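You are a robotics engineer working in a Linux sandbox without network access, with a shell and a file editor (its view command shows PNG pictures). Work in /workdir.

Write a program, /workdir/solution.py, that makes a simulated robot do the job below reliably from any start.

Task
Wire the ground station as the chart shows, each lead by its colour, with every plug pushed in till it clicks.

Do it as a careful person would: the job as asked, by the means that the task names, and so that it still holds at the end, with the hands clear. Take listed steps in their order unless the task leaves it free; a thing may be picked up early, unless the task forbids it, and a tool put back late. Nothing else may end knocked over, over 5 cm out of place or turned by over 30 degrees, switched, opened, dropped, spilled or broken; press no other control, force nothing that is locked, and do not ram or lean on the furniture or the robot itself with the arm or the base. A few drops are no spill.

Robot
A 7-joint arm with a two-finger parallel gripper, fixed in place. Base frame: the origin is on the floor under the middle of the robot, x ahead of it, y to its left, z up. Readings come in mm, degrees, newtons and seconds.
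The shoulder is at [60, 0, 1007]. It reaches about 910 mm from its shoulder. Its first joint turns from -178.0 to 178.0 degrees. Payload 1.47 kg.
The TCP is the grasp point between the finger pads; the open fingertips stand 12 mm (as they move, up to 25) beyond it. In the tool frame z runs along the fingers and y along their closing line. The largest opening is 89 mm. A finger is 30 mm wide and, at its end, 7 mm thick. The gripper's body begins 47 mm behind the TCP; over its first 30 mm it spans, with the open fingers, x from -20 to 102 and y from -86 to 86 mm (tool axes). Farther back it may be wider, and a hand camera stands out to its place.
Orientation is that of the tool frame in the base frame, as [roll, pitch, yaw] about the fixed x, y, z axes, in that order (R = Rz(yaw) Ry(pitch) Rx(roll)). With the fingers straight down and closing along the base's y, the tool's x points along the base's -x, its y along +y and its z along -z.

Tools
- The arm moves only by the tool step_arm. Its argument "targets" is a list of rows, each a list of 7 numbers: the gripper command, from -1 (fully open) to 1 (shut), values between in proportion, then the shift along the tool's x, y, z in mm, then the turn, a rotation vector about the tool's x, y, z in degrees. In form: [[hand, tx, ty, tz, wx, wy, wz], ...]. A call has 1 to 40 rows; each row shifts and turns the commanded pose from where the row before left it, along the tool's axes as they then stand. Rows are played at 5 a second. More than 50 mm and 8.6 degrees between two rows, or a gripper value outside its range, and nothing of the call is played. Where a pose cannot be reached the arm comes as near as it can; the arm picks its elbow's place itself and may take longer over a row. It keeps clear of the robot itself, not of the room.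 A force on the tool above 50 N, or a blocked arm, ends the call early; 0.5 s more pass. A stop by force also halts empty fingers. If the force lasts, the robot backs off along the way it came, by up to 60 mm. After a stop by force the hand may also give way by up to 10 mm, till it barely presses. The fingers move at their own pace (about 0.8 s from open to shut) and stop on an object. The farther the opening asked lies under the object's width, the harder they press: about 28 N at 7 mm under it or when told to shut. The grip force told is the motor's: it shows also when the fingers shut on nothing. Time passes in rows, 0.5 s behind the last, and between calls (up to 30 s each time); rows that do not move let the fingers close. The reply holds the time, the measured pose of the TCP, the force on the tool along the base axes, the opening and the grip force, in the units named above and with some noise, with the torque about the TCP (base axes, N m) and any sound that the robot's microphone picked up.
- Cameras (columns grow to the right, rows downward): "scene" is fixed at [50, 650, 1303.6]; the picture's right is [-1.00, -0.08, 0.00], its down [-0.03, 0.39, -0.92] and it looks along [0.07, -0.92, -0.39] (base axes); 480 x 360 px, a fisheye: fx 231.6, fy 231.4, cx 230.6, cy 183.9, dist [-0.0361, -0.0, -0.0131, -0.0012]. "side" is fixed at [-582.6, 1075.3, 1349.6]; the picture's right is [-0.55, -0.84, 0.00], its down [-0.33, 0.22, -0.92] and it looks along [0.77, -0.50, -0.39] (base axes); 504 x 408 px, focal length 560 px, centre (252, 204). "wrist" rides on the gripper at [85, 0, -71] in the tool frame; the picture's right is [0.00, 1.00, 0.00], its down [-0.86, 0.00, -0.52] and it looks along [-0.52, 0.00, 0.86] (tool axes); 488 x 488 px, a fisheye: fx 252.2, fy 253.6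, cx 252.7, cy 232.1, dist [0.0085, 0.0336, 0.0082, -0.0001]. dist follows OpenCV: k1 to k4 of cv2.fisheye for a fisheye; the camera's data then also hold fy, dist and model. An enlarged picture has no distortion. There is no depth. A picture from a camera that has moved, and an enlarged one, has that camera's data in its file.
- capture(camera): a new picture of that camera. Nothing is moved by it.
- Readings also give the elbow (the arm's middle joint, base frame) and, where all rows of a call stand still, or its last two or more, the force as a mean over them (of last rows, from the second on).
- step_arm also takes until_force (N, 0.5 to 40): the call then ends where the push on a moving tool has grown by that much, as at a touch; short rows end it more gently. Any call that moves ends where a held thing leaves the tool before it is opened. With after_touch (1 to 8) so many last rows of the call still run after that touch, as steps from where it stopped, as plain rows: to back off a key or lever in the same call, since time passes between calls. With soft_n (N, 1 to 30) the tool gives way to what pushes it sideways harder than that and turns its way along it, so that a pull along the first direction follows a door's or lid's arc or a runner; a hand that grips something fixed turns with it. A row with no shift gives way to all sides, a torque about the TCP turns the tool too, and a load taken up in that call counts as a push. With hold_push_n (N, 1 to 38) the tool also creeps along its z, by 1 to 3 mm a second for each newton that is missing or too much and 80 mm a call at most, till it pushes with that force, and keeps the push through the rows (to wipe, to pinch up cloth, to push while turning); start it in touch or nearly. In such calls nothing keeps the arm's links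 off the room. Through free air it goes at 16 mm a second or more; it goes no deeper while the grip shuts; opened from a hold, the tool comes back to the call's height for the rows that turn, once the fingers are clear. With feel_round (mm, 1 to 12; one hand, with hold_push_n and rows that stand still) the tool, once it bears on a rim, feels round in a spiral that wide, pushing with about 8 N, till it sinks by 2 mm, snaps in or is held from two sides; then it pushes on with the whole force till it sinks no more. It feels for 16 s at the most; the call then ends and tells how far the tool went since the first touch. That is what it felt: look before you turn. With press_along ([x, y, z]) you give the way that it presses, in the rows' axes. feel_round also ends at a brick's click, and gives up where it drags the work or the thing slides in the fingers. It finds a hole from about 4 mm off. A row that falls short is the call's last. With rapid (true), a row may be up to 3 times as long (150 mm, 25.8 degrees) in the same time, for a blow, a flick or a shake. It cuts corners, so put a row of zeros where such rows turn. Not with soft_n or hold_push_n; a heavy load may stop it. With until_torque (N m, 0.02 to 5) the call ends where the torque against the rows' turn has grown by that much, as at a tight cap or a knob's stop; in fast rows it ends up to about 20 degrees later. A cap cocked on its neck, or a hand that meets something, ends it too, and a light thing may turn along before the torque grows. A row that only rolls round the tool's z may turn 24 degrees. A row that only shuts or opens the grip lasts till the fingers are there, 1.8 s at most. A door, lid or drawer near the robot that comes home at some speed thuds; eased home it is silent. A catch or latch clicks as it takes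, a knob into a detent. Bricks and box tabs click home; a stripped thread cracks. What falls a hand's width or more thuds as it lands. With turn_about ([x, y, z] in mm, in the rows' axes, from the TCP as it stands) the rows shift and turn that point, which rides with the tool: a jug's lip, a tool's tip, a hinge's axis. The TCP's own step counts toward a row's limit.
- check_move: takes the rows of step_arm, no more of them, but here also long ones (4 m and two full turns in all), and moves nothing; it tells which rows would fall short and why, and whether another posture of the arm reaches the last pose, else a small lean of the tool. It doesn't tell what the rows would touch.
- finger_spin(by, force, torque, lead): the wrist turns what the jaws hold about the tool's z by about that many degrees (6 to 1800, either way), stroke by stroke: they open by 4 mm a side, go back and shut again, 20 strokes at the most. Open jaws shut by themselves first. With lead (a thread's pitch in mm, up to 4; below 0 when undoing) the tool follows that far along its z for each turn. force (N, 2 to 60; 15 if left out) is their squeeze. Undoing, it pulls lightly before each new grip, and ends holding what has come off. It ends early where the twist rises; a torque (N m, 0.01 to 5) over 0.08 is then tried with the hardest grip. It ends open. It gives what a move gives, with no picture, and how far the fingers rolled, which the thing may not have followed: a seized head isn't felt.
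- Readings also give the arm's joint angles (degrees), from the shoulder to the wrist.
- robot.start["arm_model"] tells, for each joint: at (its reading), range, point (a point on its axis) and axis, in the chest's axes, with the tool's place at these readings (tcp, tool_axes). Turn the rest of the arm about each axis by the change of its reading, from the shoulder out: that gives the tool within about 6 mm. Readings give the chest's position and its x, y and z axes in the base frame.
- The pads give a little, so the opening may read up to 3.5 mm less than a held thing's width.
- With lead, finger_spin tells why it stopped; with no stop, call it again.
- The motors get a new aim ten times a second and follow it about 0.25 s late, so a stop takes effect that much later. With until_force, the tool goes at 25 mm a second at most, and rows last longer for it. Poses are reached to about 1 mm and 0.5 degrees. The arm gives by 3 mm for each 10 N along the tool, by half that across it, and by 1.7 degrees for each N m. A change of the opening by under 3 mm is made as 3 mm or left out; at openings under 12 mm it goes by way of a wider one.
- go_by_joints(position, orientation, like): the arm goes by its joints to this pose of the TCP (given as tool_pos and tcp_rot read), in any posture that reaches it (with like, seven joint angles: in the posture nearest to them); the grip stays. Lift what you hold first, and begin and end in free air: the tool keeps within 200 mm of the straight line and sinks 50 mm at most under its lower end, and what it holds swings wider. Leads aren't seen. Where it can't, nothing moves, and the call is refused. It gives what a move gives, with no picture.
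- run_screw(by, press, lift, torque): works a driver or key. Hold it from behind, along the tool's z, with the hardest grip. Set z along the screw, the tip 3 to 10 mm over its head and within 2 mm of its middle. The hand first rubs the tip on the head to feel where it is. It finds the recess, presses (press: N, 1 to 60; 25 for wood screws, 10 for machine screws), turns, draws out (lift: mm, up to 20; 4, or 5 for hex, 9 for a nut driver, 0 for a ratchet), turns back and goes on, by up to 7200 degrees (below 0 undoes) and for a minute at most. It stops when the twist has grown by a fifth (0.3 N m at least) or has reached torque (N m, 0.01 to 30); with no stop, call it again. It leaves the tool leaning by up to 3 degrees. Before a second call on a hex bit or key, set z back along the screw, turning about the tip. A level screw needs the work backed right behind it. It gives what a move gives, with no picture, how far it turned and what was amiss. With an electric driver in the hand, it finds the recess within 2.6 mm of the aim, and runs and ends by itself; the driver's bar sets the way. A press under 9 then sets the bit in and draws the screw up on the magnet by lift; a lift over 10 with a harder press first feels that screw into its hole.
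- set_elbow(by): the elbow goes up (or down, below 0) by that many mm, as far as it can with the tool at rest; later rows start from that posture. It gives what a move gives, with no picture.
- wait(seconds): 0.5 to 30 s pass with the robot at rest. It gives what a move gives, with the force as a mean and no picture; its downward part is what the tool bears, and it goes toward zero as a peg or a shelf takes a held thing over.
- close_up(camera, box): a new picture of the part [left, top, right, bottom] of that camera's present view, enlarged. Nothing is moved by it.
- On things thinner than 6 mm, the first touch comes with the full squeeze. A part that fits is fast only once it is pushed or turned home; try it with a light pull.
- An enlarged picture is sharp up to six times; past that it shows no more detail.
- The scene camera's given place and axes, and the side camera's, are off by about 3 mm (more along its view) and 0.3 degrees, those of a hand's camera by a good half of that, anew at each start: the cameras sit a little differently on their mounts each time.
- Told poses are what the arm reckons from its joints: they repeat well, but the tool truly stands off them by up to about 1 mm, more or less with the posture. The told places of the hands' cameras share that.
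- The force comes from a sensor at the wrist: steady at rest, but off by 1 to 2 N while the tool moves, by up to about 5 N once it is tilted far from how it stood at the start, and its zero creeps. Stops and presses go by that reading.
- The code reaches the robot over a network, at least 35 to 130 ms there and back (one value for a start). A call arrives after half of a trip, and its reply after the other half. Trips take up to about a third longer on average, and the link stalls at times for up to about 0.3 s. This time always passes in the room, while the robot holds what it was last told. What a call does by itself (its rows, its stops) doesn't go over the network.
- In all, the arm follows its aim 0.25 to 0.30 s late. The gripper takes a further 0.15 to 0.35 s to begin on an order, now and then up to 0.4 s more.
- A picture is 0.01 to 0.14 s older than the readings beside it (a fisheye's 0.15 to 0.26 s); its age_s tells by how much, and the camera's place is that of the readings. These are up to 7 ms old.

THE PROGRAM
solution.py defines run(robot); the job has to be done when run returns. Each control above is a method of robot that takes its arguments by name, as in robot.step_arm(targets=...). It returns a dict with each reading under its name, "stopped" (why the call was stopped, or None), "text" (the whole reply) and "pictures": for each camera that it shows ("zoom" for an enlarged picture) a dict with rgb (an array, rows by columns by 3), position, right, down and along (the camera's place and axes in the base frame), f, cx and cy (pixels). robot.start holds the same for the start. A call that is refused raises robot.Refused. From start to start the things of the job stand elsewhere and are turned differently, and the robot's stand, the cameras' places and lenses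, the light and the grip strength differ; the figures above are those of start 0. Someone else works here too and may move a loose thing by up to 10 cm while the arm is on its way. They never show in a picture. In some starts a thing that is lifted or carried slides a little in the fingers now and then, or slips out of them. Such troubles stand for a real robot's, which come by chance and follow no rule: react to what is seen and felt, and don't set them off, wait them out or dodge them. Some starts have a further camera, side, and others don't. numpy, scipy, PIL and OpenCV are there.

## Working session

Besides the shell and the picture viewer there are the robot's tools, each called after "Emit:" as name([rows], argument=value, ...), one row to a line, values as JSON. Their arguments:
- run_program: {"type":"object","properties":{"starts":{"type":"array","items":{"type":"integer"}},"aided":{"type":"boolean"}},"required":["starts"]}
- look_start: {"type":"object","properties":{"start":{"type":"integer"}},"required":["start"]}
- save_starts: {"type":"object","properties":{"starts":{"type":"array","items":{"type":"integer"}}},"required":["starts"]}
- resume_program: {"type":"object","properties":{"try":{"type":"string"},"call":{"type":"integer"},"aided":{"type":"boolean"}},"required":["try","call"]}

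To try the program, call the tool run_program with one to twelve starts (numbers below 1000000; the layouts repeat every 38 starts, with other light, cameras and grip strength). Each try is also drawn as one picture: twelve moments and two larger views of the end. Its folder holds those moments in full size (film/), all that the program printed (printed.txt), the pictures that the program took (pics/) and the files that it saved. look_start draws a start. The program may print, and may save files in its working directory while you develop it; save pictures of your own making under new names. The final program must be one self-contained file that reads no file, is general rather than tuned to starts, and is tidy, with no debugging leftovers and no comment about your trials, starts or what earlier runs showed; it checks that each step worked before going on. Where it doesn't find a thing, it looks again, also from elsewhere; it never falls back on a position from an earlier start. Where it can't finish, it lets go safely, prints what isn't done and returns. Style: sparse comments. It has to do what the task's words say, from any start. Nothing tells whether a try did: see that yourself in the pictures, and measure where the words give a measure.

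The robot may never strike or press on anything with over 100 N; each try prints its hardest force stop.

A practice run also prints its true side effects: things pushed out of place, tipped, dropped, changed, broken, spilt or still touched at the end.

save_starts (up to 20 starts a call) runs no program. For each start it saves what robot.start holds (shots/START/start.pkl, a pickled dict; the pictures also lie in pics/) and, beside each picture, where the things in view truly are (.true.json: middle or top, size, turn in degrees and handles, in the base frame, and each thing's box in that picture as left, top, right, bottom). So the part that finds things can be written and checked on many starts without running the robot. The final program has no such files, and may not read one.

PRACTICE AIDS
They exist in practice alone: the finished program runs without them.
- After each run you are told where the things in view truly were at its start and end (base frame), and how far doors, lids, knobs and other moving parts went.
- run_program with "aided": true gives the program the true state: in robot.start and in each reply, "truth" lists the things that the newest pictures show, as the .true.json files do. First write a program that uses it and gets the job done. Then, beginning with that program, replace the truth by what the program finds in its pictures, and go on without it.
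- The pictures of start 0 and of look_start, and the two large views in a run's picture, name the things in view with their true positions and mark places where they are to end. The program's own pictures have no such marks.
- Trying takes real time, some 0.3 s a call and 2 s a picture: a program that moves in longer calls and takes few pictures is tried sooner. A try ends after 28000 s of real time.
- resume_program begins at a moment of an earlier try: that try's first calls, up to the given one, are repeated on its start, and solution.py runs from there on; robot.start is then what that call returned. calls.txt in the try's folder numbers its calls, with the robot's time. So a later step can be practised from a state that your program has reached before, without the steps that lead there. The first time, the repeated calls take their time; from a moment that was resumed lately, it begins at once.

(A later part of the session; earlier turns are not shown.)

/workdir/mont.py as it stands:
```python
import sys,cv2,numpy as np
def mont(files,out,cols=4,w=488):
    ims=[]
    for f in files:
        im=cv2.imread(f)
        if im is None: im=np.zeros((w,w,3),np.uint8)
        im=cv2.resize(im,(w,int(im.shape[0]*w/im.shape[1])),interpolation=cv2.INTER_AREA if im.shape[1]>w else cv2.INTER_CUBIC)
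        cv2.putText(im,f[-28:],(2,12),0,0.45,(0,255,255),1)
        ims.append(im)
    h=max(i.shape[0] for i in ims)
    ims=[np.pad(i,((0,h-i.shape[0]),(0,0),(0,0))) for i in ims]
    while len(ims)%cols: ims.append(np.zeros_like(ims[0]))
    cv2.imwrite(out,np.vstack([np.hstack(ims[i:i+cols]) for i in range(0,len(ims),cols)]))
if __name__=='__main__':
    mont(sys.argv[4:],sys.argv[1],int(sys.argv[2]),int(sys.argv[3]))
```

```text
truly, at the start (base frame, mm): red lead middle [139.0, 470.0, 754.0]; red plug middle [48.0, 553.0, 756.0], turned 46.0 degrees; red plug middle [225.0, 384.0, 756.0], turned -134.0 degrees; yellow lead middle [297.0, 243.0, 753.0]; yellow plug middle [149.0, 406.0, 756.0], turned 43.0 degrees; yellow plug middle [449.0, 85.0, 756.0], turned -137.0 degrees; green lead middle [586.0, 34.0, 754.0]; green plug middle [487.0, 109.0, 756.0], turned 54.0 degrees; green plug middle [689.0, -37.0, 756.0], turned -126.0 degrees; blue lead middle [531.0, 49.0, 753.0]; blue plug middle [352.0, 198.0, 756.0], turned 50.0 degrees; blue plug middle [706.0, -104.0, 756.0], turned -130.0 degrees
truly, at the end (base frame, mm): red lead middle [139.0, 470.0, 754.0]; red plug middle [48.0, 553.0, 756.0], turned 46.0 degrees; red plug middle [225.0, 384.0, 756.0], turned -134.0 degrees; yellow lead middle [297.0, 243.0, 753.0]; yellow plug middle [149.0, 406.0, 756.0], turned 43.0 degrees; yellow plug middle [449.0, 85.0, 756.0], turned -137.0 degrees; green lead middle [586.0, 34.0, 754.0]; green plug middle [487.0, 109.0, 756.0], turned 54.0 degrees; blue lead middle [531.0, 49.0, 753.0]; blue plug middle [352.0, 198.0, 756.0], turned 50.0 degrees; ground station middle [517.0, 344.0, 848.0], turned -43.0 degrees
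truly, parts that move: yellow mailer right inner wall turns from 90 (shut) to 0 (open) degrees: -0 at the start, -0 to -0 on the way, -0 at the end
[426.27845785 230.91720507   0.        ] -41.5 0.5039695254885137
upright True ['elbow: [-49.0, -50.0, 1279.0]', 'chest position: [0.1, 0.0, 1007.1]', 'chest axes: [[1.0, 0.0, 0.0], [0.0, 1.0, 0.0], [0.0, 0.0, 1.0]]']
mid [-4.000e-01 -1.352e+02  1.059e+03  9.000e+01  0.000e+00  2.000e-01] [24.6, -33.9, 0.4, 132.3, 0.2, 81.8, -23.5] [-49.0, -50.0, 1279.0] 5.0
top [-3.302e+02 -1.349e+02  9.693e+02  8.990e+01 -1.000e-01 -2.000e-01] [38.4, -31.7, 40.7, 138.6, 21.5, 67.9, 17.8] [-55.0, -48.1, 1276.9] 7.9
top [ 1.500e+00 -1.346e+02  9.689e+02  8.980e+01  0.000e+00 -2.000e-01] [22.2, -32.9, 2.3, 146.5, 1.5, 66.2, -24.8] [-47.0, -41.1, 1282.2] 10.7
top [ 3.313e+02 -1.347e+02  9.685e+02  8.980e+01  0.000e+00 -1.000e-01] [7.2, 12.5, -18.6, 101.9, 4.4, 66.2, -61.1] [173.1, -3.1, 1282.1] 13.5
side [ 2.236e+02 -1.033e+02  8.793e+02 -2.500e+01  1.000e-01 -2.000e-01] [20.8, 5.8, -20.5, 125.8, 2.6, 48.5, 65.3] [140.0, 11.0, 1293.0] 17.7
side [-1.820e+01 -1.003e+02  8.791e+02 -3.500e+01  3.000e-01  2.000e-01] [34.6, -19.9, -4.3, 152.6, -1.9, 47.0, 108.4] [20.1, -32.0, 1299.9] 20.4
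side [-2.313e+02 -1.170e+02  8.788e+02 -1.490e+01  1.000e-01  0.000e+00] [52.6, -23.5, 16.3, 154.6, 8.6, 48.3, 118.3] [4.8, -46.9, 1296.0] 22.8
side [-1.795e+02 -1.097e+02  8.790e+02  1.998e+02 -0.000e+00  1.000e-01] [87.5, -27.1, -28.6, 155.4, -16.7, 50.0, -85.8] [81.0, -94.0, 1288.8] 29.5
side [ 6.370e+01 -1.292e+02  8.790e+02  1.942e+02 -2.000e-01  2.000e-01] [69.8, -29.2, -53.6, 149.2, -29.5, 52.8, -113.9] [59.9, -123.0, 1277.9] 32.2
side [ 2.461e+02 -1.512e+02  8.795e+02  1.725e+02 -2.000e-01  1.000e-01] [99.4, -13.5, -103.2, 128.1, -17.2, 49.8, -123.9] [124.0, -71.2, 1289.1] 34.4
chart [-1.1800e+02  8.1400e+01  1.1296e+03 -4.5900e+01 -0.0000e+00 -1.0000e-01] [40.0, 5.4, 8.8, 83.8, -0.9, 90.9, 136.2] [116.0, 56.9, 1293.9] 41.1

start 11: the program ran to its end; ended at 40 s after 23 calls; force stops 0; side effects: none; picture: runs/007_start11/film.png
truly, at the start (base frame, mm): red lead middle [248.0, 413.0, 754.0]; red plug middle [161.0, 498.0, 756.0], turned 49.0 degrees; red plug middle [318.0, 314.0, 756.0], turned -147.0 degrees; yellow lead middle [359.0, 331.0, 753.0]; yellow plug middle [221.0, 502.0, 756.0], turned 40.0 degrees; yellow plug middle [501.0, 164.0, 756.0], turned -140.0 degrees; green lead middle [664.0, 76.0, 754.0]; green plug middle [567.0, 154.0, 756.0], turned 53.0 degrees; green plug middle [765.0, 3.0, 756.0], turned -127.0 degrees; blue lead middle [541.0, 122.0, 753.0]; blue plug middle [349.0, 253.0, 756.0], turned 55.0 degrees; blue plug middle [730.0, -13.0, 756.0], turned -125.0 degrees
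truly, at the end (base frame, mm): red lead middle [248.0, 413.0, 754.0]; red plug middle [161.0, 498.0, 756.0], turned 49.0 degrees; red plug middle [318.0, 314.0, 756.0], turned -147.0 degrees; yellow lead middle [359.0, 331.0, 753.0]; yellow plug middle [221.0, 502.0, 756.0], turned 40.0 degrees; yellow plug middle [501.0, 164.0, 756.0], turned -140.0 degrees; green lead middle [664.0, 76.0, 754.0]; green plug middle [567.0, 154.0, 756.0], turned 53.0 degrees; blue lead middle [541.0, 122.0, 753.0]; blue plug middle [349.0, 253.0, 756.0], turned 55.0 degrees; ground station middle [577.0, 417.0, 848.0], turned -41.0 degrees
[484.12934272 302.86120495   0.        ] -40.0 0.7145374711079144
upright True ['elbow: [29.2, -17.0, 1303.1]', 'chest position: [-0.1, 0.1, 1007.1]', 'chest axes: [[1.0, 0.0, 0.0], [0.0, 1.0, 0.0], [0.0, 0.0, 1.0]]']
mid [-5.0000e-01 -1.3510e+02  1.0585e+03  9.0000e+01 -1.0000e-01  0.0000e+00] [29.9, -17.0, 0.7, 119.3, 0.2, 77.6, -19.5] [29.2, -17.0, 1303.1] 4.5
top [-3.299e+02 -1.352e+02  9.701e+02  9.020e+01 -0.000e+00 -2.000e-01] [44.3, -11.4, 32.1, 126.8, 6.7, 62.9, 22.7] [29.9, 10.0, 1302.9] 7.3
top [ 1.500e+00 -1.355e+02  9.694e+02  9.010e+01 -0.000e+00 -1.000e-01] [27.2, -15.0, 2.9, 132.1, 0.9, 62.7, -20.5] [37.2, -9.0, 1304.1] 9.9
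top [ 3.312e+02 -1.351e+02  9.694e+02  9.020e+01 -2.000e-01  0.000e+00] [8.1, 24.0, -11.9, 85.3, 4.9, 71.0, -54.5] [226.0, 13.0, 1253.9] 12.7
side [ 2.244e+02 -1.044e+02  8.795e+02 -2.490e+01  1.000e-01  0.000e+00] [32.5, 19.3, -26.3, 109.4, 10.6, 53.5, 66.0] [192.1, 56.1, 1268.0] 16.8
side [-1.850e+01 -1.010e+02  8.802e+02 -3.500e+01  1.000e-01  0.000e+00] [50.5, -2.9, -15.9, 135.5, -1.1, 47.2, 110.4] [94.0, 18.0, 1302.0] 19.3
side [-2.311e+02 -1.178e+02  8.804e+02 -1.530e+01  2.000e-01  0.000e+00] [63.0, -6.3, 1.6, 139.3, 0.1, 46.8, 119.9] [67.8, 19.0, 1304.0] 21.5
side [-1.790e+02 -1.106e+02  8.798e+02  1.999e+02  2.000e-01  0.000e+00] [72.7, -6.7, -15.5, 139.6, -2.5, 47.2, -101.0] [77.9, 11.0, 1304.1] 28.0
side [ 6.160e+01 -1.224e+02  8.796e+02  1.993e+02  2.000e-01  0.000e+00] [62.2, -1.3, -38.7, 133.5, -1.3, 47.6, -135.0] [105.1, 14.9, 1301.0] 30.4
side [ 2.458e+02 -1.418e+02  8.790e+02  1.795e+02  1.000e-01 -2.000e-01] [44.8, 21.3, -44.8, 111.7, 18.5, 54.5, -148.5] [186.0, 73.0, 1266.0] 32.5
chart [-1.1710e+02  8.1700e+01  1.1288e+03 -4.6700e+01 -1.0000e-01  1.0000e-01] [63.4, 30.6, -26.9, 50.8, 13.7, 101.1, 129.2] [165.9, 158.9, 1236.3] 39.4
```

```bash
cd /workdir; ls runs runs/*start29; cat runs/*start29/printed.txt
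```

```text
runs:
003_start0
004_start0
005_start0
006_start0
007_start0
007_start10
007_start11
007_start17
007_start18
007_start19
007_start20
007_start28
007_start29
007_start36
007_start5
007_start7

runs/007_start29:
calls.txt
data.pkl
film
film.png
pics
printed.txt
solution.py
[ 459.82454077 -114.86908869    0.        ] -85.0 0.5415535192506217
upright True ['elbow: [-59.9, 56.0, 1274.0]', 'chest position: [0.1, -0.1, 1007.0]', 'chest axes: [[1.0, 0.0, 0.0], [0.0, 1.0, 0.0], [0.0, 0.0, 1.0]]']
mid [-4.0000e-01 -1.3520e+02  1.0593e+03  9.0100e+01 -2.0000e-01  0.0000e+00] [-25.1, -36.6, -0.2, 134.0, -0.3, 82.5, -30.3] [-59.9, 56.0, 1274.0] 4.2
top [-3.304e+02 -1.343e+02  9.695e+02  9.010e+01  2.000e-01  1.000e-01] [-9.3, -43.3, 40.8, 143.9, 28.0, 73.6, 9.3] [-103.9, 62.1, 1247.9] 7.0
top [ 1.000e+00 -1.349e+02  9.684e+02  9.000e+01  2.000e-01  1.000e-01] [-26.2, -35.4, 0.3, 148.1, 0.4, 67.4, -31.1] [-53.9, 56.1, 1275.8] 9.9
top [ 3.306e+02 -1.354e+02  9.677e+02  9.000e+01  2.000e-01  1.000e-01] [-38.3, 14.9, -21.3, 99.1, 5.9, 67.3, -66.3] [144.1, -91.1, 1277.8] 12.7
side [ 2.234e+02 -1.041e+02  8.786e+02 -2.510e+01  1.000e-01  2.000e-01] [-21.0, 7.0, -27.2, 124.9, 4.5, 49.0, 59.0] [128.0, -52.0, 1292.1] 16.9
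side [-1.890e+01 -1.008e+02  8.782e+02 -3.500e+01  1.000e-01  2.000e-01] [-11.1, -23.4, -8.6, 155.2, -4.3, 47.9, 103.9] [-9.0, 5.8, 1297.0] 19.5
side [-2.325e+02 -1.172e+02  8.797e+02 -1.520e+01  1.000e-01  2.000e-01] [9.8, -31.8, 12.6, 160.6, 8.7, 50.7, 115.3] [-51.0, -8.0, 1283.0] 22.1
side [-1.795e+02 -1.099e+02  8.794e+02  1.997e+02 -0.000e+00 -2.000e-01] [45.9, -38.0, -35.8, 160.0, -25.7, 55.2, -83.0] [-19.9, -127.0, 1263.9] 28.7
side [ 6.480e+01 -1.387e+02  8.788e+02  1.877e+02 -1.000e-01 -1.000e-01] [26.8, -40.2, -60.7, 150.0, -40.5, 59.7, -106.3] [-70.9, -117.0, 1247.0] 31.2
side [ 2.439e+02 -1.585e+02  8.780e+02  1.677e+02  1.000e-01 -3.000e-01] [46.3, -30.7, -95.1, 125.5, -36.8, 57.8, -110.4] [-7.9, -146.9, 1257.0] 33.5
chart [-1.1420e+02  8.5000e+01  1.1288e+03 -4.9300e+01 -3.0000e-01 -1.0000e-01] [-5.5, 0.9, 6.3, 89.2, 0.1, 90.2, 135.0] [117.0, 0.0, 1299.0] 40.0
```

```bash
cd /workdir; ls runs/007*/data.pkl; python3 mont.py /tmp/a.png 4 440 $(ls runs/007_start36/pics/*.png | grep -v 000_)
```

```text
runs/007_start11/data.pkl
runs/007_start18/data.pkl
runs/007_start19/data.pkl
runs/007_start20/data.pkl
runs/007_start28/data.pkl
runs/007_start29/data.pkl
runs/007_start36/data.pkl
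runs/007_start7/data.pkl
```

View /tmp/a.png

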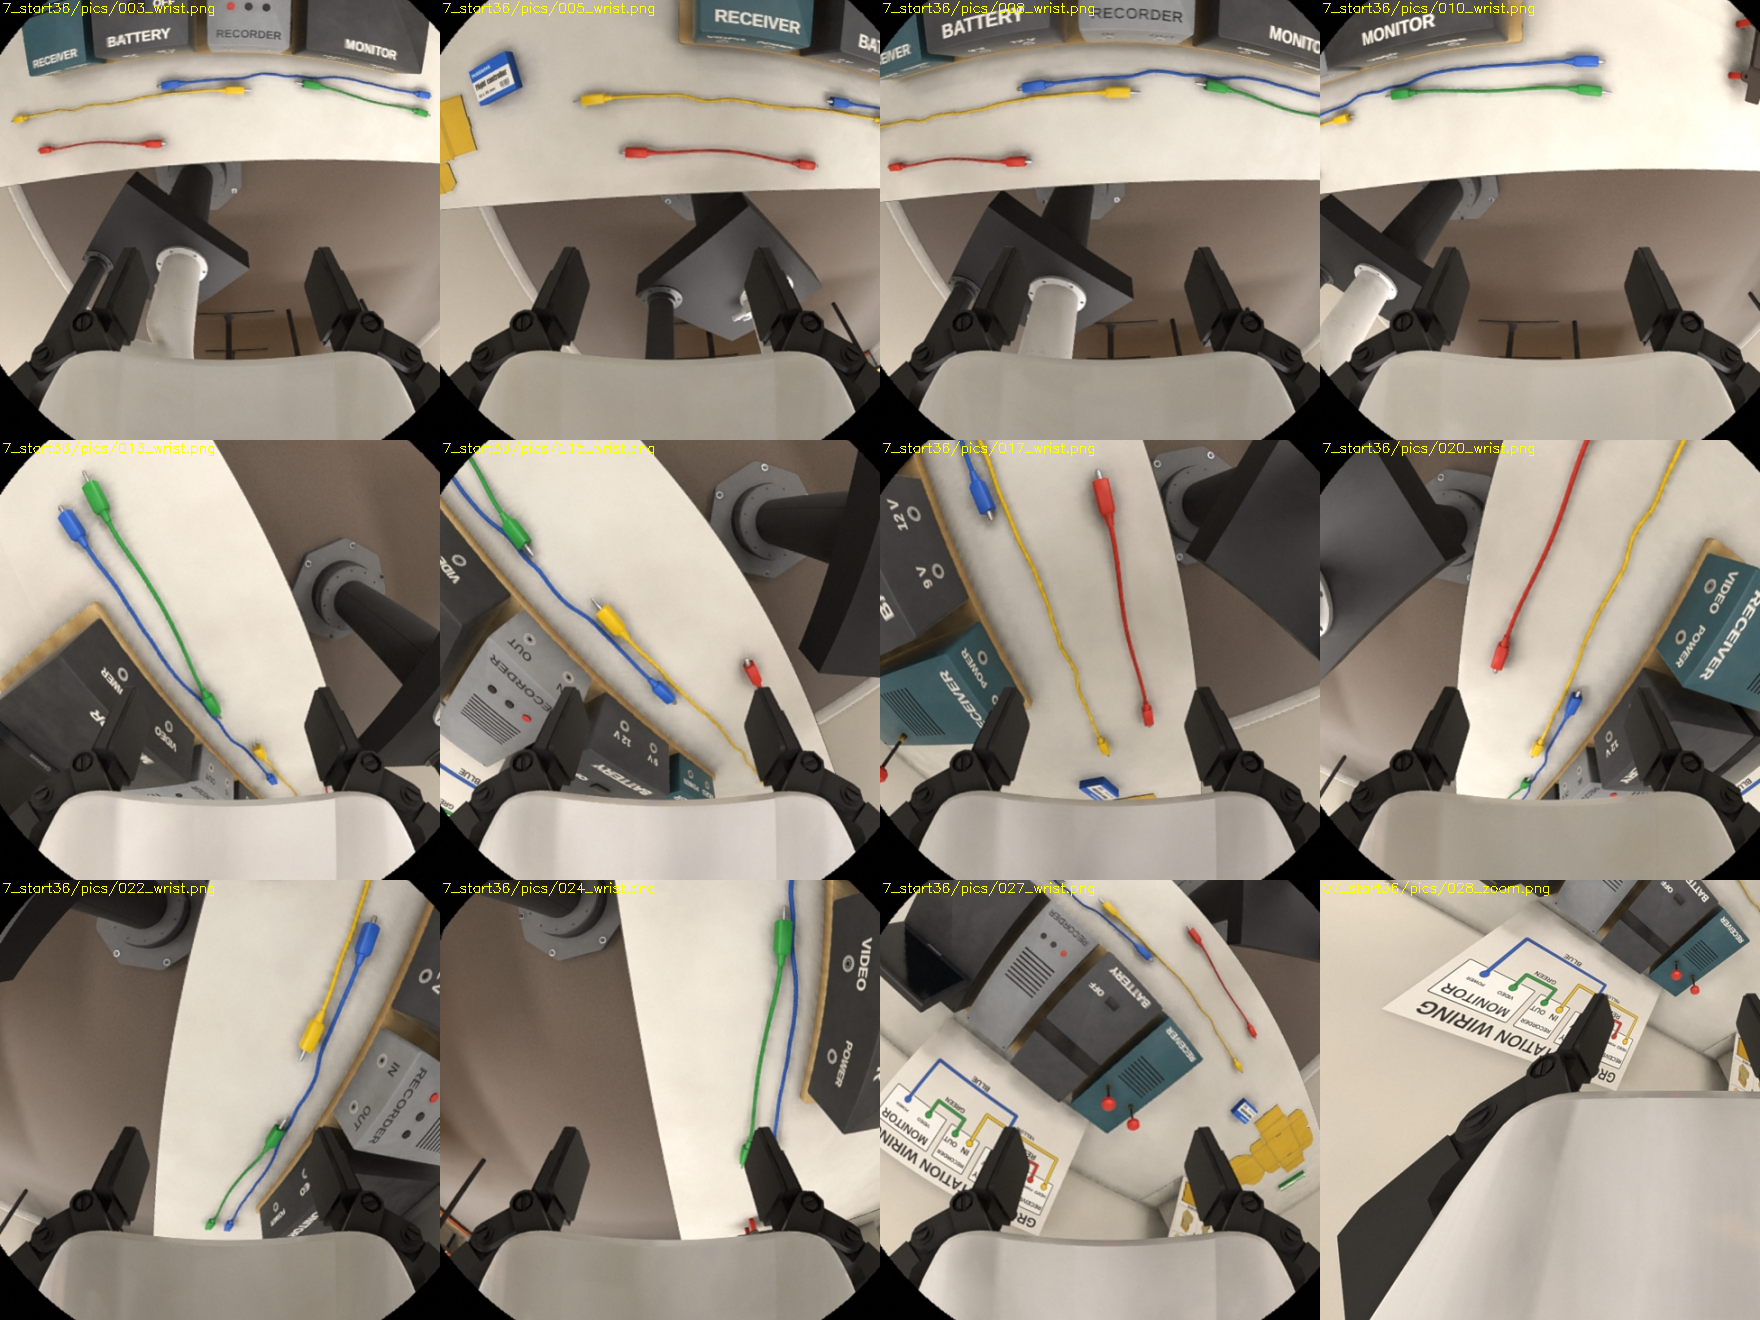

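```bash
cd /workdir; ls; cat src/a_geom.py; cat src/b_station.py; cat src/c_arm.py
```

```text
dev.py
g1.py
g2.py
g3.py
g4.py
g5.py
g6.py
kin.py
mont.py
ov.py
pics
proto_head.py
runs
shots
solution.py
src
start0
t1.py
"""Wires the ground station as its chart shows. Only the wrist camera is used."""
import cv2
import numpy as np
from scipy import ndimage
from scipy.optimize import least_squares
from scipy.spatial import cKDTree
from scipy.spatial.transform import Rotation

# Station frame: x to the right along the front panels, y into them, z up from the floor.
TABLE = 750.0
SOCKET_X = np.array([-266.0, -214.0, -126.0, -74.0, 9.0, 61.0, 160.0, 240.0])
SOCKET_Z = 790.0
UNITS = [(-293, -187, 826, "teal"), (-162, -38, 842, "dark"), (-17, 87, 822, "grey"), (105, 295, 836, "dark")]
UNIT_DEPTH = 260
BOARD_HALF = 310

SHOULDER = np.array([60.0, 0.0, 1007.0])
CAMERA_AT = np.array([85.0, 0.0, -71.0])
DOWN = np.diag([1.0, -1.0, -1.0])
UP = np.array([0.0, 0.0, 1.0])
FINGERTIP = 25.0


def turn(axis, degrees):
    return Rotation.from_euler(axis, degrees, degrees=True).as_matrix()


def wrap(degrees):
    return (degrees + 180.0) % 360.0 - 180.0


def heading(v):
    return float(np.degrees(np.arctan2(v[1], v[0])))


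def unit(degrees):
    return np.array([np.cos(np.radians(degrees)), np.sin(np.radians(degrees))])


def at_height(xy, z):
    xy = np.asarray(xy, float)
    return np.concatenate([xy, np.full(xy.shape[:-1] + (1,), float(z))], -1)


def grid(xs, ys):
    return np.stack(np.meshgrid(xs, ys), -1).astype(float)


def ramp(value, low, high):
    return np.clip((value - low) / (high - low), 0.0, 1.0)


class Frame:
    """An upright frame given in the base frame."""

    def __init__(self, origin, yaw):
        self.origin, self.yaw, self.axes = np.asarray(origin, float), float(yaw), turn("z", yaw)

    def to_base(self, points):
        return np.asarray(points, float) @ self.axes.T + self.origin

    def from_base(self, points):
        return (np.asarray(points, float) - self.origin) @ self.axes


class View:
    """A wrist picture with its camera; mount is a shift and a turn in the camera's own axes."""

    def __init__(self, picture, tool_pos, tool_axes, opening):
        self.rgb = np.asarray(picture["rgb"], np.float32)
        u, _, v = np.linalg.svd(np.array([picture["right"], picture["down"], picture["along"]], float))
        self.told_axes, self.told_pos = u @ v, np.asarray(picture["position"], float)
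        self.focal = np.array([picture["f"], picture.get("fy", picture["f"])])
        self.centre = np.array([picture["cx"], picture["cy"]])
        self.dist = picture["dist"] if picture.get("model") == "fisheye" else None
        self.tool_pos, self.tool_axes, self.opening = tool_pos, tool_axes, opening
        self.told_offset = self.told_pos - tool_pos - tool_axes @ CAMERA_AT
        self.set_mount(np.zeros(6), np.zeros(3))

    def set_mount(self, mount, offset):
        self.pos = self.told_pos - offset + mount[:3] @ self.told_axes
        self.axes = Rotation.from_rotvec(mount[3:], degrees=True).as_matrix() @ self.told_axes

    def project(self, points):
        q = (np.asarray(points, float) - self.pos) @ self.axes.T
        if self.dist is None:
            scale = 1.0 / np.maximum(q[..., 2], 1e-3)
        else:
            radius = np.hypot(q[..., 0], q[..., 1]) + 1e-9
            angle = np.arctan2(radius, q[..., 2])
            scale = angle * np.polyval([*self.dist[::-1], 1.0], angle ** 2) / radius
        return self.centre + self.focal * q[..., :2] * scale[..., None]

    def sees(self, points):
        """Which points lie in the picture and are not behind the gripper."""
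        uv = self.project(points)
        inside = np.all((uv > 1) & (uv < np.array(self.rgb.shape[1::-1]) - 2), -1)
        if self.dist is not None:
            inside &= np.linalg.norm((uv - self.centre) / self.focal, axis=-1) < 1.08
        ray = (np.asarray(points, float) - self.pos) @ self.tool_axes
        reach = (CAMERA_AT[0] - 15.0) / np.maximum(-ray[..., 0], 1e-3)
        side, depth = np.abs(ray[..., 1]) * reach, CAMERA_AT[2] + ray[..., 2] * reach
        tip, half = (FINGERTIP if self.opening < 50 else 14.0), self.opening / 2
        finger = (depth < tip + 6) & (side > 0.68 * half - 4) & (side < half + 17)
        linkage = depth < tip - 42 - 0.5 * np.maximum(side - half - 20, 0)
        return inside & ~finger & ~(linkage & (side > 0.68 * half - 4)) & (depth > -37)

    def sample(self, points, image=None):
        uv = self.project(points).astype(np.float32)
        flat = uv.reshape(-1, uv.shape[-2], 2)
        values = cv2.remap(self.rgb if image is None else image, flat, None, cv2.INTER_LINEAR,
                           borderMode=cv2.BORDER_REPLICATE)
        return values.reshape(uv.shape[:-1] + values.shape[2:])


def table_white(colours):
    """The colour of the bench, which is the large, bright and pale thing among these."""
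    colours = colours.reshape(-1, 3)
    light = colours.min(1)
    return np.maximum(np.median(colours[light >= 0.85 * np.percentile(light, 96)], 0), 1.0)


def surface_maps(views, z, axis):
    """Evidence, from -1 to 1, for each kind of surface on a level plane."""
    points = at_height(grid(axis, axis), z)
    sums, count = {}, np.zeros(points.shape[:2])
    for view in views:
        seen = view.sees(points)
        if not seen.any():
            continue
        colour = view.sample(points)
        colour = colour / table_white(colour[seen])
        light, cool = colour.mean(-1), colour[..., 1:].min(-1)
        teal = ramp((cool - colour[..., 0]) / (cool + 0.05), 0.12, 0.25)
        kinds = {"teal": teal, "white": ramp(light, 0.62, 0.78), "dark": ramp(light, 0.6, 0.45) * (1 - teal),
                 "grey": ramp(light, 0.42, 0.52) * ramp(light, 0.88, 0.78) * (1 - teal)}
        for kind, value in kinds.items():
            sums[kind] = sums.get(kind, 0.0) + (2 * value - 1) * seen
        count += seen
    return {kind: cv2.GaussianBlur(total / np.maximum(count, 1), (0, 0), 1.0) for kind, total in sums.items()}


def locate_station(views):
    """Rough frame of the station from the tops of its units and the bench in front, and how well they fit."""
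    step = 5.0
    axis = np.arange(-1300, 1301, step)
    high, low = surface_maps(views, 830, axis), surface_maps(views, TABLE, axis)
    if not high or not low:
        return None, 0.0
    weights = {"teal": 1.5, "grey": 1.5, "dark": 1.0}
    parts = [(high[kind], grid(np.linspace(left + 8, right - 8, 5), np.linspace(12, 190, 5)), weights[kind])
             for left, right, _, kind in UNITS]
    along = np.linspace(-290, 290, 16)
    parts += [(low["white"], grid(along, [-14, -45, -90]), 1.5), (-low["white"], grid(along, [10]), 1.0),
              (low["white"], grid([-400, -335, 335, 400], [-60, -20, 0]), 0.5),
              (high["white"], grid([-335, 335], [40, 100, 160]), 0.5)]

    def scores(origins, yaw):
        total = 0.0
        for evidence, points, weight in parts:
            where = origins[:, None] + points.reshape(-1, 2) @ turn("z", yaw)[:2, :2].T
            cell = np.clip(np.rint((where - axis[0]) / step).astype(int), 0, len(axis) - 1)
            total = total + weight * evidence[cell[..., 1], cell[..., 0]].mean(1)
        return total / sum(part[2] for part in parts)

    def best(candidates):
        found = [(scores(origins, yaw), origins, yaw) for origins, yaw in candidates]
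        return max(((s.max(), origins[s.argmax()], yaw) for s, origins, yaw in found), key=lambda f: f[0])

    ahead = grid(np.arange(-450, 451, 18), np.arange(280, 800, 15)).reshape(-1, 2)
    _, origin, yaw = best((SHOULDER[:2] + ahead @ turn("z", a)[:2, :2].T, a) for a in np.arange(-180, 180, 4.0))
    near = grid(np.arange(-24, 25, 3), np.arange(-24, 25, 3)).reshape(-1, 2)
    score, origin, yaw = best((origin + near, a) for a in yaw + np.arange(-5, 5.1, 0.5))
    return Frame([*origin, 0.0], yaw), float(score)


class Trouble(Exception):
    """A step did not go as planned."""


def tool_axes(yaw, roll=0.0, pitch=0.0):
    """Fingers down, camera side towards yaw; roll and pitch lean the tool about its own level axes."""
    return Rotation.from_euler("xyz", [roll, pitch, yaw], degrees=True).as_matrix() @ DOWN


class Arm:
    """Moves the tool through poses [x, y, z, yaw, roll, pitch] of a frame and keeps track of what was commanded."""

    def __init__(self, robot):
        self.robot, self.state = robot, robot.start
        self.frame = Frame(np.zeros(3), 0.0)
        self.grip = -1.0
        self.mount, self.offset = np.zeros(6), np.zeros(3)
        self.aim = self.first_pose = self.measured()

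    def measured(self):
        axes = Rotation.from_euler("xyz", self.state["tcp_rot"], degrees=True).as_matrix()
        return np.array(self.state["tool_pos"], float), axes

    def pose(self, placed=None):
        """The measured pose, or the given one; its yaw is the one within the wrist's range."""
        position, axes = placed or self.measured()
        roll, pitch, yaw = Rotation.from_matrix(self.frame.axes.T @ axes @ DOWN).as_euler("xyz", degrees=True)
        local = self.frame.from_base(position)
        return np.array([*local, self.wrist_yaw(local, yaw), roll, pitch])

    def outward(self, position):
        return 90 + wrap(heading(np.asarray(position[:2]) - self.frame.from_base(SHOULDER)[:2]) - 90)

    def wrist_yaw(self, position, yaw):
        middle = self.outward(position)
        return middle + wrap(yaw - middle)

    def placed(self, pose):
        pose = np.pad(np.asarray(pose, float), (0, 6 - len(pose)))
        return self.frame.to_base(pose[:3]), self.frame.axes @ tool_axes(*pose[3:])

    def force(self):
        return np.array(self.state.get("mean force", self.state["contact_force"]), float) @ self.frame.axes

    def heard(self, *sounds):
        lines = [line for line in self.state["text"].splitlines() if line.startswith("heard")]
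        return any(sound in line for line in lines for sound in sounds)

    def rows_through(self, poses, pace):
        rows, aims, last = [], [], self.pose(self.aim)
        position, axes = self.aim
        for pose in poses:
            pose = np.pad(np.asarray(pose, float), (0, 6 - len(pose)))
            change = pose - last
            count = int(np.ceil(max(np.linalg.norm(change[:3]) / pace, np.linalg.norm(change[3:]) / 8.0, 1e-3)))
            for i in range(count):
                new_position, new_axes = self.placed(last + change * (i + 1) / count)
                twist = Rotation.from_matrix(axes.T @ new_axes).as_rotvec(degrees=True)
                rows.append([self.grip, *((new_position - position) @ axes), *twist])
                position, axes = new_position, new_axes
                aims.append((position, axes))
            last = pose
        return rows, aims

    def play(self, rows, **options):
        self.state = self.robot.step_arm(targets=[[float(v) for v in row] for row in rows], **options)
        return self.state["stopped"] or ("out of reach" if "out of reach" in self.state["text"] else None)

    def move(self, *poses, pace=40.0, rest=1, **options):
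        """Returns why the move ended early, or None."""
        rows, aims = self.rows_through(poses, pace)
        rows, aims = rows + [[self.grip] + [0.0] * 6] * rest, aims + aims[-1:] * rest
        for first in range(0, len(rows), 40):
            part = aims[first:first + 40]
            stopped = self.play(rows[first:first + 40], **options)
            if stopped:
                self.aim_after_stop(stopped, [self.aim] + part)
                return stopped
            self.aim = part[-1]
        return None

    def aim_after_stop(self, reason, aims):
        position, axes = self.measured()
        if "on the row's line" in reason:
            line = np.concatenate([np.linspace(a[0], b[0], 20, endpoint=False) for a, b in zip(aims, aims[1:])])
            nearest = np.linalg.norm(line - position, axis=1).argmin()
            position, axes = line[nearest], aims[nearest // 20 + 1][1]
        self.aim = position, axes

    def go(self, *poses, **options):
        """A move through free air that has to arrive."""
        for _ in range(2):
            stopped = self.move(*poses, **options)
            if stopped:
                raise Trouble(f"the arm stopped on its way ({stopped})")
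            position, axes = self.measured()
            askew = np.degrees(Rotation.from_matrix(axes.T @ self.aim[1]).magnitude())
            if np.linalg.norm(position - self.aim[0]) < 2.5 and askew < 1.2:
                return
            self.aim, poses = (position, axes), poses[-1:]

    def fingers(self, opening):
        """Opens to that many mm; 0 shuts."""
        grip = float(np.clip(1 - 2 * opening / 89.0, -1, 1))
        if grip != self.grip:
            self.grip = grip
            self.play([[grip] + [0.0] * 6] * 3)

    def upright(self, pose):
        """Goes to the pose with the elbow up and the wrist free to turn both ways."""
        position, axes = self.placed(pose)
        swing = heading(position - SHOULDER)
        like = [swing, 0, 0, 105, 0, 75, wrap(swing - self.frame.yaw - pose[3])]
        try:
            self.state = self.robot.go_by_joints(
                position=position.tolist(), like=[float(a) for a in like],
                orientation=Rotation.from_matrix(axes).as_euler("xyz", degrees=True).tolist())
        except self.robot.Refused:
            return False
        self.aim = self.measured()
        return not self.state["stopped"]

    def view(self, picture):
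        view = View(picture, *self.measured(), self.state["grip_width"])
        view.set_mount(self.mount, self.offset)
        return view

    def look(self):
        return self.view(self.robot.capture(camera="wrist")["pictures"]["wrist"])

    def look_closely(self, points):
        """An enlarged picture round these points of the base frame."""
        position, axes = self.measured()
        wide = View(self.robot.start["pictures"]["wrist"], *self.first_pose, 0.0)
        uv = wide.project(((points - position) @ axes) @ self.first_pose[1].T + self.first_pose[0])
        size = np.array(wide.rgb.shape[1::-1])
        half = min(np.ptp(uv, axis=0).max() / 2 + 6, size.min() / 2 - 1)
        middle = np.clip((uv.min(0) + uv.max(0)) / 2, half, size - 1 - half)
        box = [int(v) for v in (*(middle - half), *(middle + half))]
        return self.view(self.robot.close_up(camera="wrist", box=box)["pictures"]["zoom"])
```

```bash
cd /workdir; cat dev.py; cat mont.py; tail -n 60 solution.py; cat proto_head.py; ls runs
```

```text
import numpy as np, cv2, json, pickle, glob
from scipy.spatial.transform import Rotation as Rot
def load(p):
    d=json.load(open(p[:-4]+'.json')); d={k:(np.array(v) if isinstance(v,list) else v) for k,v in d.items()}
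    d['rgb']=cv2.imread(p)[:,:,::-1].copy(); return d
def axes(c):
    M=np.array([c['right'],c['down'],c['along']],float);u,_,v=np.linalg.svd(M);return u@v
def proj(c,P):
    q=(np.asarray(P,float)-c['position'])@axes(c).T
    if c.get('model')=='fisheye':
        r=np.hypot(q[...,0],q[...,1])+1e-9;t=np.arctan2(r,q[...,2]);k=c['dist'];t2=t*t
        s=t*(1+t2*(k[0]+t2*(k[1]+t2*(k[2]+t2*k[3]))))/r
    else: s=1/q[...,2]
    return np.stack([c['cx']+c['f']*q[...,0]*s,c['cy']+c.get('fy',c['f'])*q[...,1]*s],-1)
def ray(c,uv):
    uv=np.asarray(uv,float);x=(uv[...,0]-c['cx'])/c['f'];y=(uv[...,1]-c['cy'])/c.get('fy',c['f'])
    if c.get('model')=='fisheye':
        d=np.hypot(x,y)+1e-9;t=d.copy();k=c['dist']
        for _ in range(12):
            t2=t*t;t=t-(t*(1+t2*(k[0]+t2*(k[1]+t2*(k[2]+t2*k[3]))))-d)/(1+t2*(3*k[0]+t2*(5*k[1]+t2*(7*k[2]+9*t2*k[3]))))
        v=np.stack([x/d*np.sin(t),y/d*np.sin(t),np.cos(t)],-1)
    else:
        v=np.stack([x,y,np.ones_like(x)],-1);v/=np.linalg.norm(v,axis=-1,keepdims=True)
    return v@axes(c)
def tri(obs):
    A=np.zeros((3,3));b=np.zeros(3)
    for c,uv in obs:
        d=ray(c,uv);M=np.eye(3)-np.outer(d,d);A+=M;b+=M@c['position']
    P=np.linalg.solve(A,b);return P,[np.round(proj(c,P)-uv,1) for c,uv in obs]
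def rz(a): return Rot.from_euler('z',a,degrees=True).as_matrix()
def ry(a): return Rot.from_euler('y',a,degrees=True).as_matrix()
def warp(c,o,u,v,w,h,res):
    X,Y=np.meshgrid(np.arange(w)*res,np.arange(h)*res)
    uv=proj(c,o+X[...,None]*u+Y[...,None]*v).astype(np.float32)
    return cv2.remap(c['rgb'],uv[...,0],uv[...,1],cv2.INTER_CUBIC)
import sys,cv2,numpy as np
def mont(files,out,cols=4,w=488):
    ims=[]
    for f in files:
        im=cv2.imread(f)
        if im is None: im=np.zeros((w,w,3),np.uint8)
        im=cv2.resize(im,(w,int(im.shape[0]*w/im.shape[1])),interpolation=cv2.INTER_AREA if im.shape[1]>w else cv2.INTER_CUBIC)
        cv2.putText(im,f[-28:],(2,12),0,0.45,(0,255,255),1)
        ims.append(im)
    h=max(i.shape[0] for i in ims)
    ims=[np.pad(i,((0,h-i.shape[0]),(0,0),(0,0))) for i in ims]
    while len(ims)%cols: ims.append(np.zeros_like(ims[0]))
    cv2.imwrite(out,np.vstack([np.hstack(ims[i:i+cols]) for i in range(0,len(ims),cols)]))
if __name__=='__main__':
    mont(sys.argv[4:],sys.argv[1],int(sys.argv[2]),int(sys.argv[3]))
    def upright(self, pose):
        """Goes to the pose with the elbow up and the wrist free to turn both ways."""
        position, axes = self.placed(pose)
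        swing = heading(position - SHOULDER)
        like = [swing, 0, 0, 105, 0, 75, wrap(swing - self.frame.yaw - pose[3])]
        try:
            self.state = self.robot.go_by_joints(
                position=position.tolist(), like=[float(a) for a in like],
                orientation=Rotation.from_matrix(axes).as_euler("xyz", degrees=True).tolist())
        except self.robot.Refused:
            return False
        self.aim = self.measured()
        return not self.state["stopped"]

    def view(self, picture):
        view = View(picture, *self.measured(), self.state["grip_width"])
        view.set_mount(self.mount, self.offset)
        return view

    def look(self):
        return self.view(self.robot.capture(camera="wrist")["pictures"]["wrist"])

    def look_closely(self, points):
        """An enlarged picture round these points of the base frame."""
        position, axes = self.measured()
        wide = View(self.robot.start["pictures"]["wrist"], *self.first_pose, 0.0)
        uv = wide.project(((points - position) @ axes) @ self.first_pose[1].T + self.first_pose[0])
        size = np.array(wide.rgb.shape[1::-1])
        half = min(np.ptp(uv, axis=0).max() / 2 + 6, size.min() / 2 - 1)
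        middle = np.clip((uv.min(0) + uv.max(0)) / 2, half, size - 1 - half)
        box = [int(v) for v in (*(middle - half), *(middle + half))]
        return self.view(self.robot.close_up(camera="wrist", box=box)["pictures"]["zoom"])


import pickle
def run(robot):
    arm=Arm(robot)
    views=[arm.view(robot.start['pictures']['wrist'])]
    F,sc=locate_station(views);print(F.origin,F.yaw,sc)
    arm.frame=F
    data={'F':(F.origin,F.yaw),'pics':[],'truth':[]}
    def snap(tag,r=None,key='wrist'):
        r=r or robot.capture(camera='wrist');data['pics'].append((tag,r['pictures'][key],*arm.measured(),arm.state['grip_width']));data['truth'].append(r.get('truth'))
        print(tag,np.round(arm.pose(),1),arm.state['joint angles'],arm.state['elbow'],arm.state['time_s'])
    def cam(x,y,z,yaw):
        p=np.array([x,y,z])-tool_axes(yaw)@CAMERA_AT
        m=arm.outward(p);yaw=np.clip(yaw,m-135,m+135)
        p=np.array([x,y,z])-tool_axes(yaw)@CAMERA_AT
        return [*p,yaw]
    ok=arm.upright(cam(0,-50,1130,90));print('upright',ok,arm.state['text'].split('\n')[-3:])
    snap('mid')
    for x in (-330,0,330):
        arm.go(cam(x,-50,1040,90));snap('top')
    for x,y,z,yaw in [(300,-140,950,-25),(50,-150,950,-35),(-150,-140,950,-15),(-260,-140,950,200),(-20,-150,950,205),(160,-140,950,185)]:
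        arm.go(cam(x,y,z,yaw),rest=2);snap('side')
    arm.go(cam(-60,-20,1200,90),cam(-60,20,1200,-50));snap('chart')
    v=arm.look_closely(F.to_base([[-290,340,780],[130,340,780],[-290,490,1010],[130,490,1010]]))
    data['chart']=v.__dict__
    for p in data['pics']: p[1]['rgb']=cv2.imencode('.png',p[1]['rgb'])[1]
    pickle.dump(data,open('data.pkl','wb'))
import numpy as np, cv2, pickle
from scipy.spatial.transform import Rotation as Rot
def rz(a): return Rot.from_euler('z',a,degrees=True).as_matrix()
def ry(a): return Rot.from_euler('y',a,degrees=True).as_matrix()
DOWN=np.diag([1.,-1,-1])
SX=[-266,-214,-126,-74,9,61,160,240]
class B:
    def __init__(s,robot): s.robot=robot;s.r=robot.start;s.g=-1;s.O=np.zeros(3);s.S=np.eye(3);s.cmd=s.pose() if 'tool_pos' in s.r else None
    def pose(s): return np.array(s.r['tool_pos']),Rot.from_euler('xyz',s.r['tcp_rot'],degrees=True).as_matrix()
    def loc(s,p): return np.round(s.S.T@(p-s.O),1)
    def show(s,tag=''):
        r=s.r;extra=[l for l in r['text'].split('\n') if not l.startswith(('time_s','tool_pos','tcp_rot','contact_f','moment','grip_w','finger_f','joint','elbow','chest','mean force'))]
        print(tag,r['time_s'],'cmd',s.loc(s.cmd[0]),'at',s.loc(r['tool_pos']),r['tcp_rot'],'F',np.round(s.S.T@r.get('mean force',r['contact_force']),1),'w',r['grip_width'],extra)
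    def step(s,rows,tag='',quiet=False,**k):
        s.r=s.robot.step_arm(targets=[[float(x) for x in r] for r in rows],**k)
        p,R=s.cmd
        for r in rows: p=p+R@np.array(r[1:4]);R=R@Rot.from_rotvec(r[4:],degrees=True).as_matrix()
        s.cmd=(p,R)
        if s.r['stopped'] or 'hold_push_n' in k: s.cmd=s.pose()
        if not quiet: s.show(tag)
    def width(s,w): s.g=float(np.clip(1-2*w/89,-1,1))
    def go(s,p,R,v=40,hold=1,tag='',**k):
        p0,R0=s.cmd; w=Rot.from_matrix(R0.T@R).as_rotvec()
        n=int(max(1,np.ceil(np.linalg.norm(p-p0)/v),np.ceil(np.degrees(np.linalg.norm(w))/8)))
        rows=[];Rc=R0
        for i in range(n):
            rows.append([s.g,*(Rc.T@(p-p0)/n),*np.degrees(w/n)]);Rc=Rc@Rot.from_rotvec(w/n).as_matrix()
        rows+=[[s.g,0,0,0,0,0,0]]*hold
        s.step(rows,tag,**k)
    def snap(s,cam='wrist'): 
        r=s.robot.capture(camera=cam);s.truth=r.get('truth');return r
003_start0
004_start0
005_start0
006_start0
007_start0
007_start10
007_start11
007_start17
007_start18
007_start19
007_start20
007_start28
007_start29
007_start36
007_start5
007_start7
```

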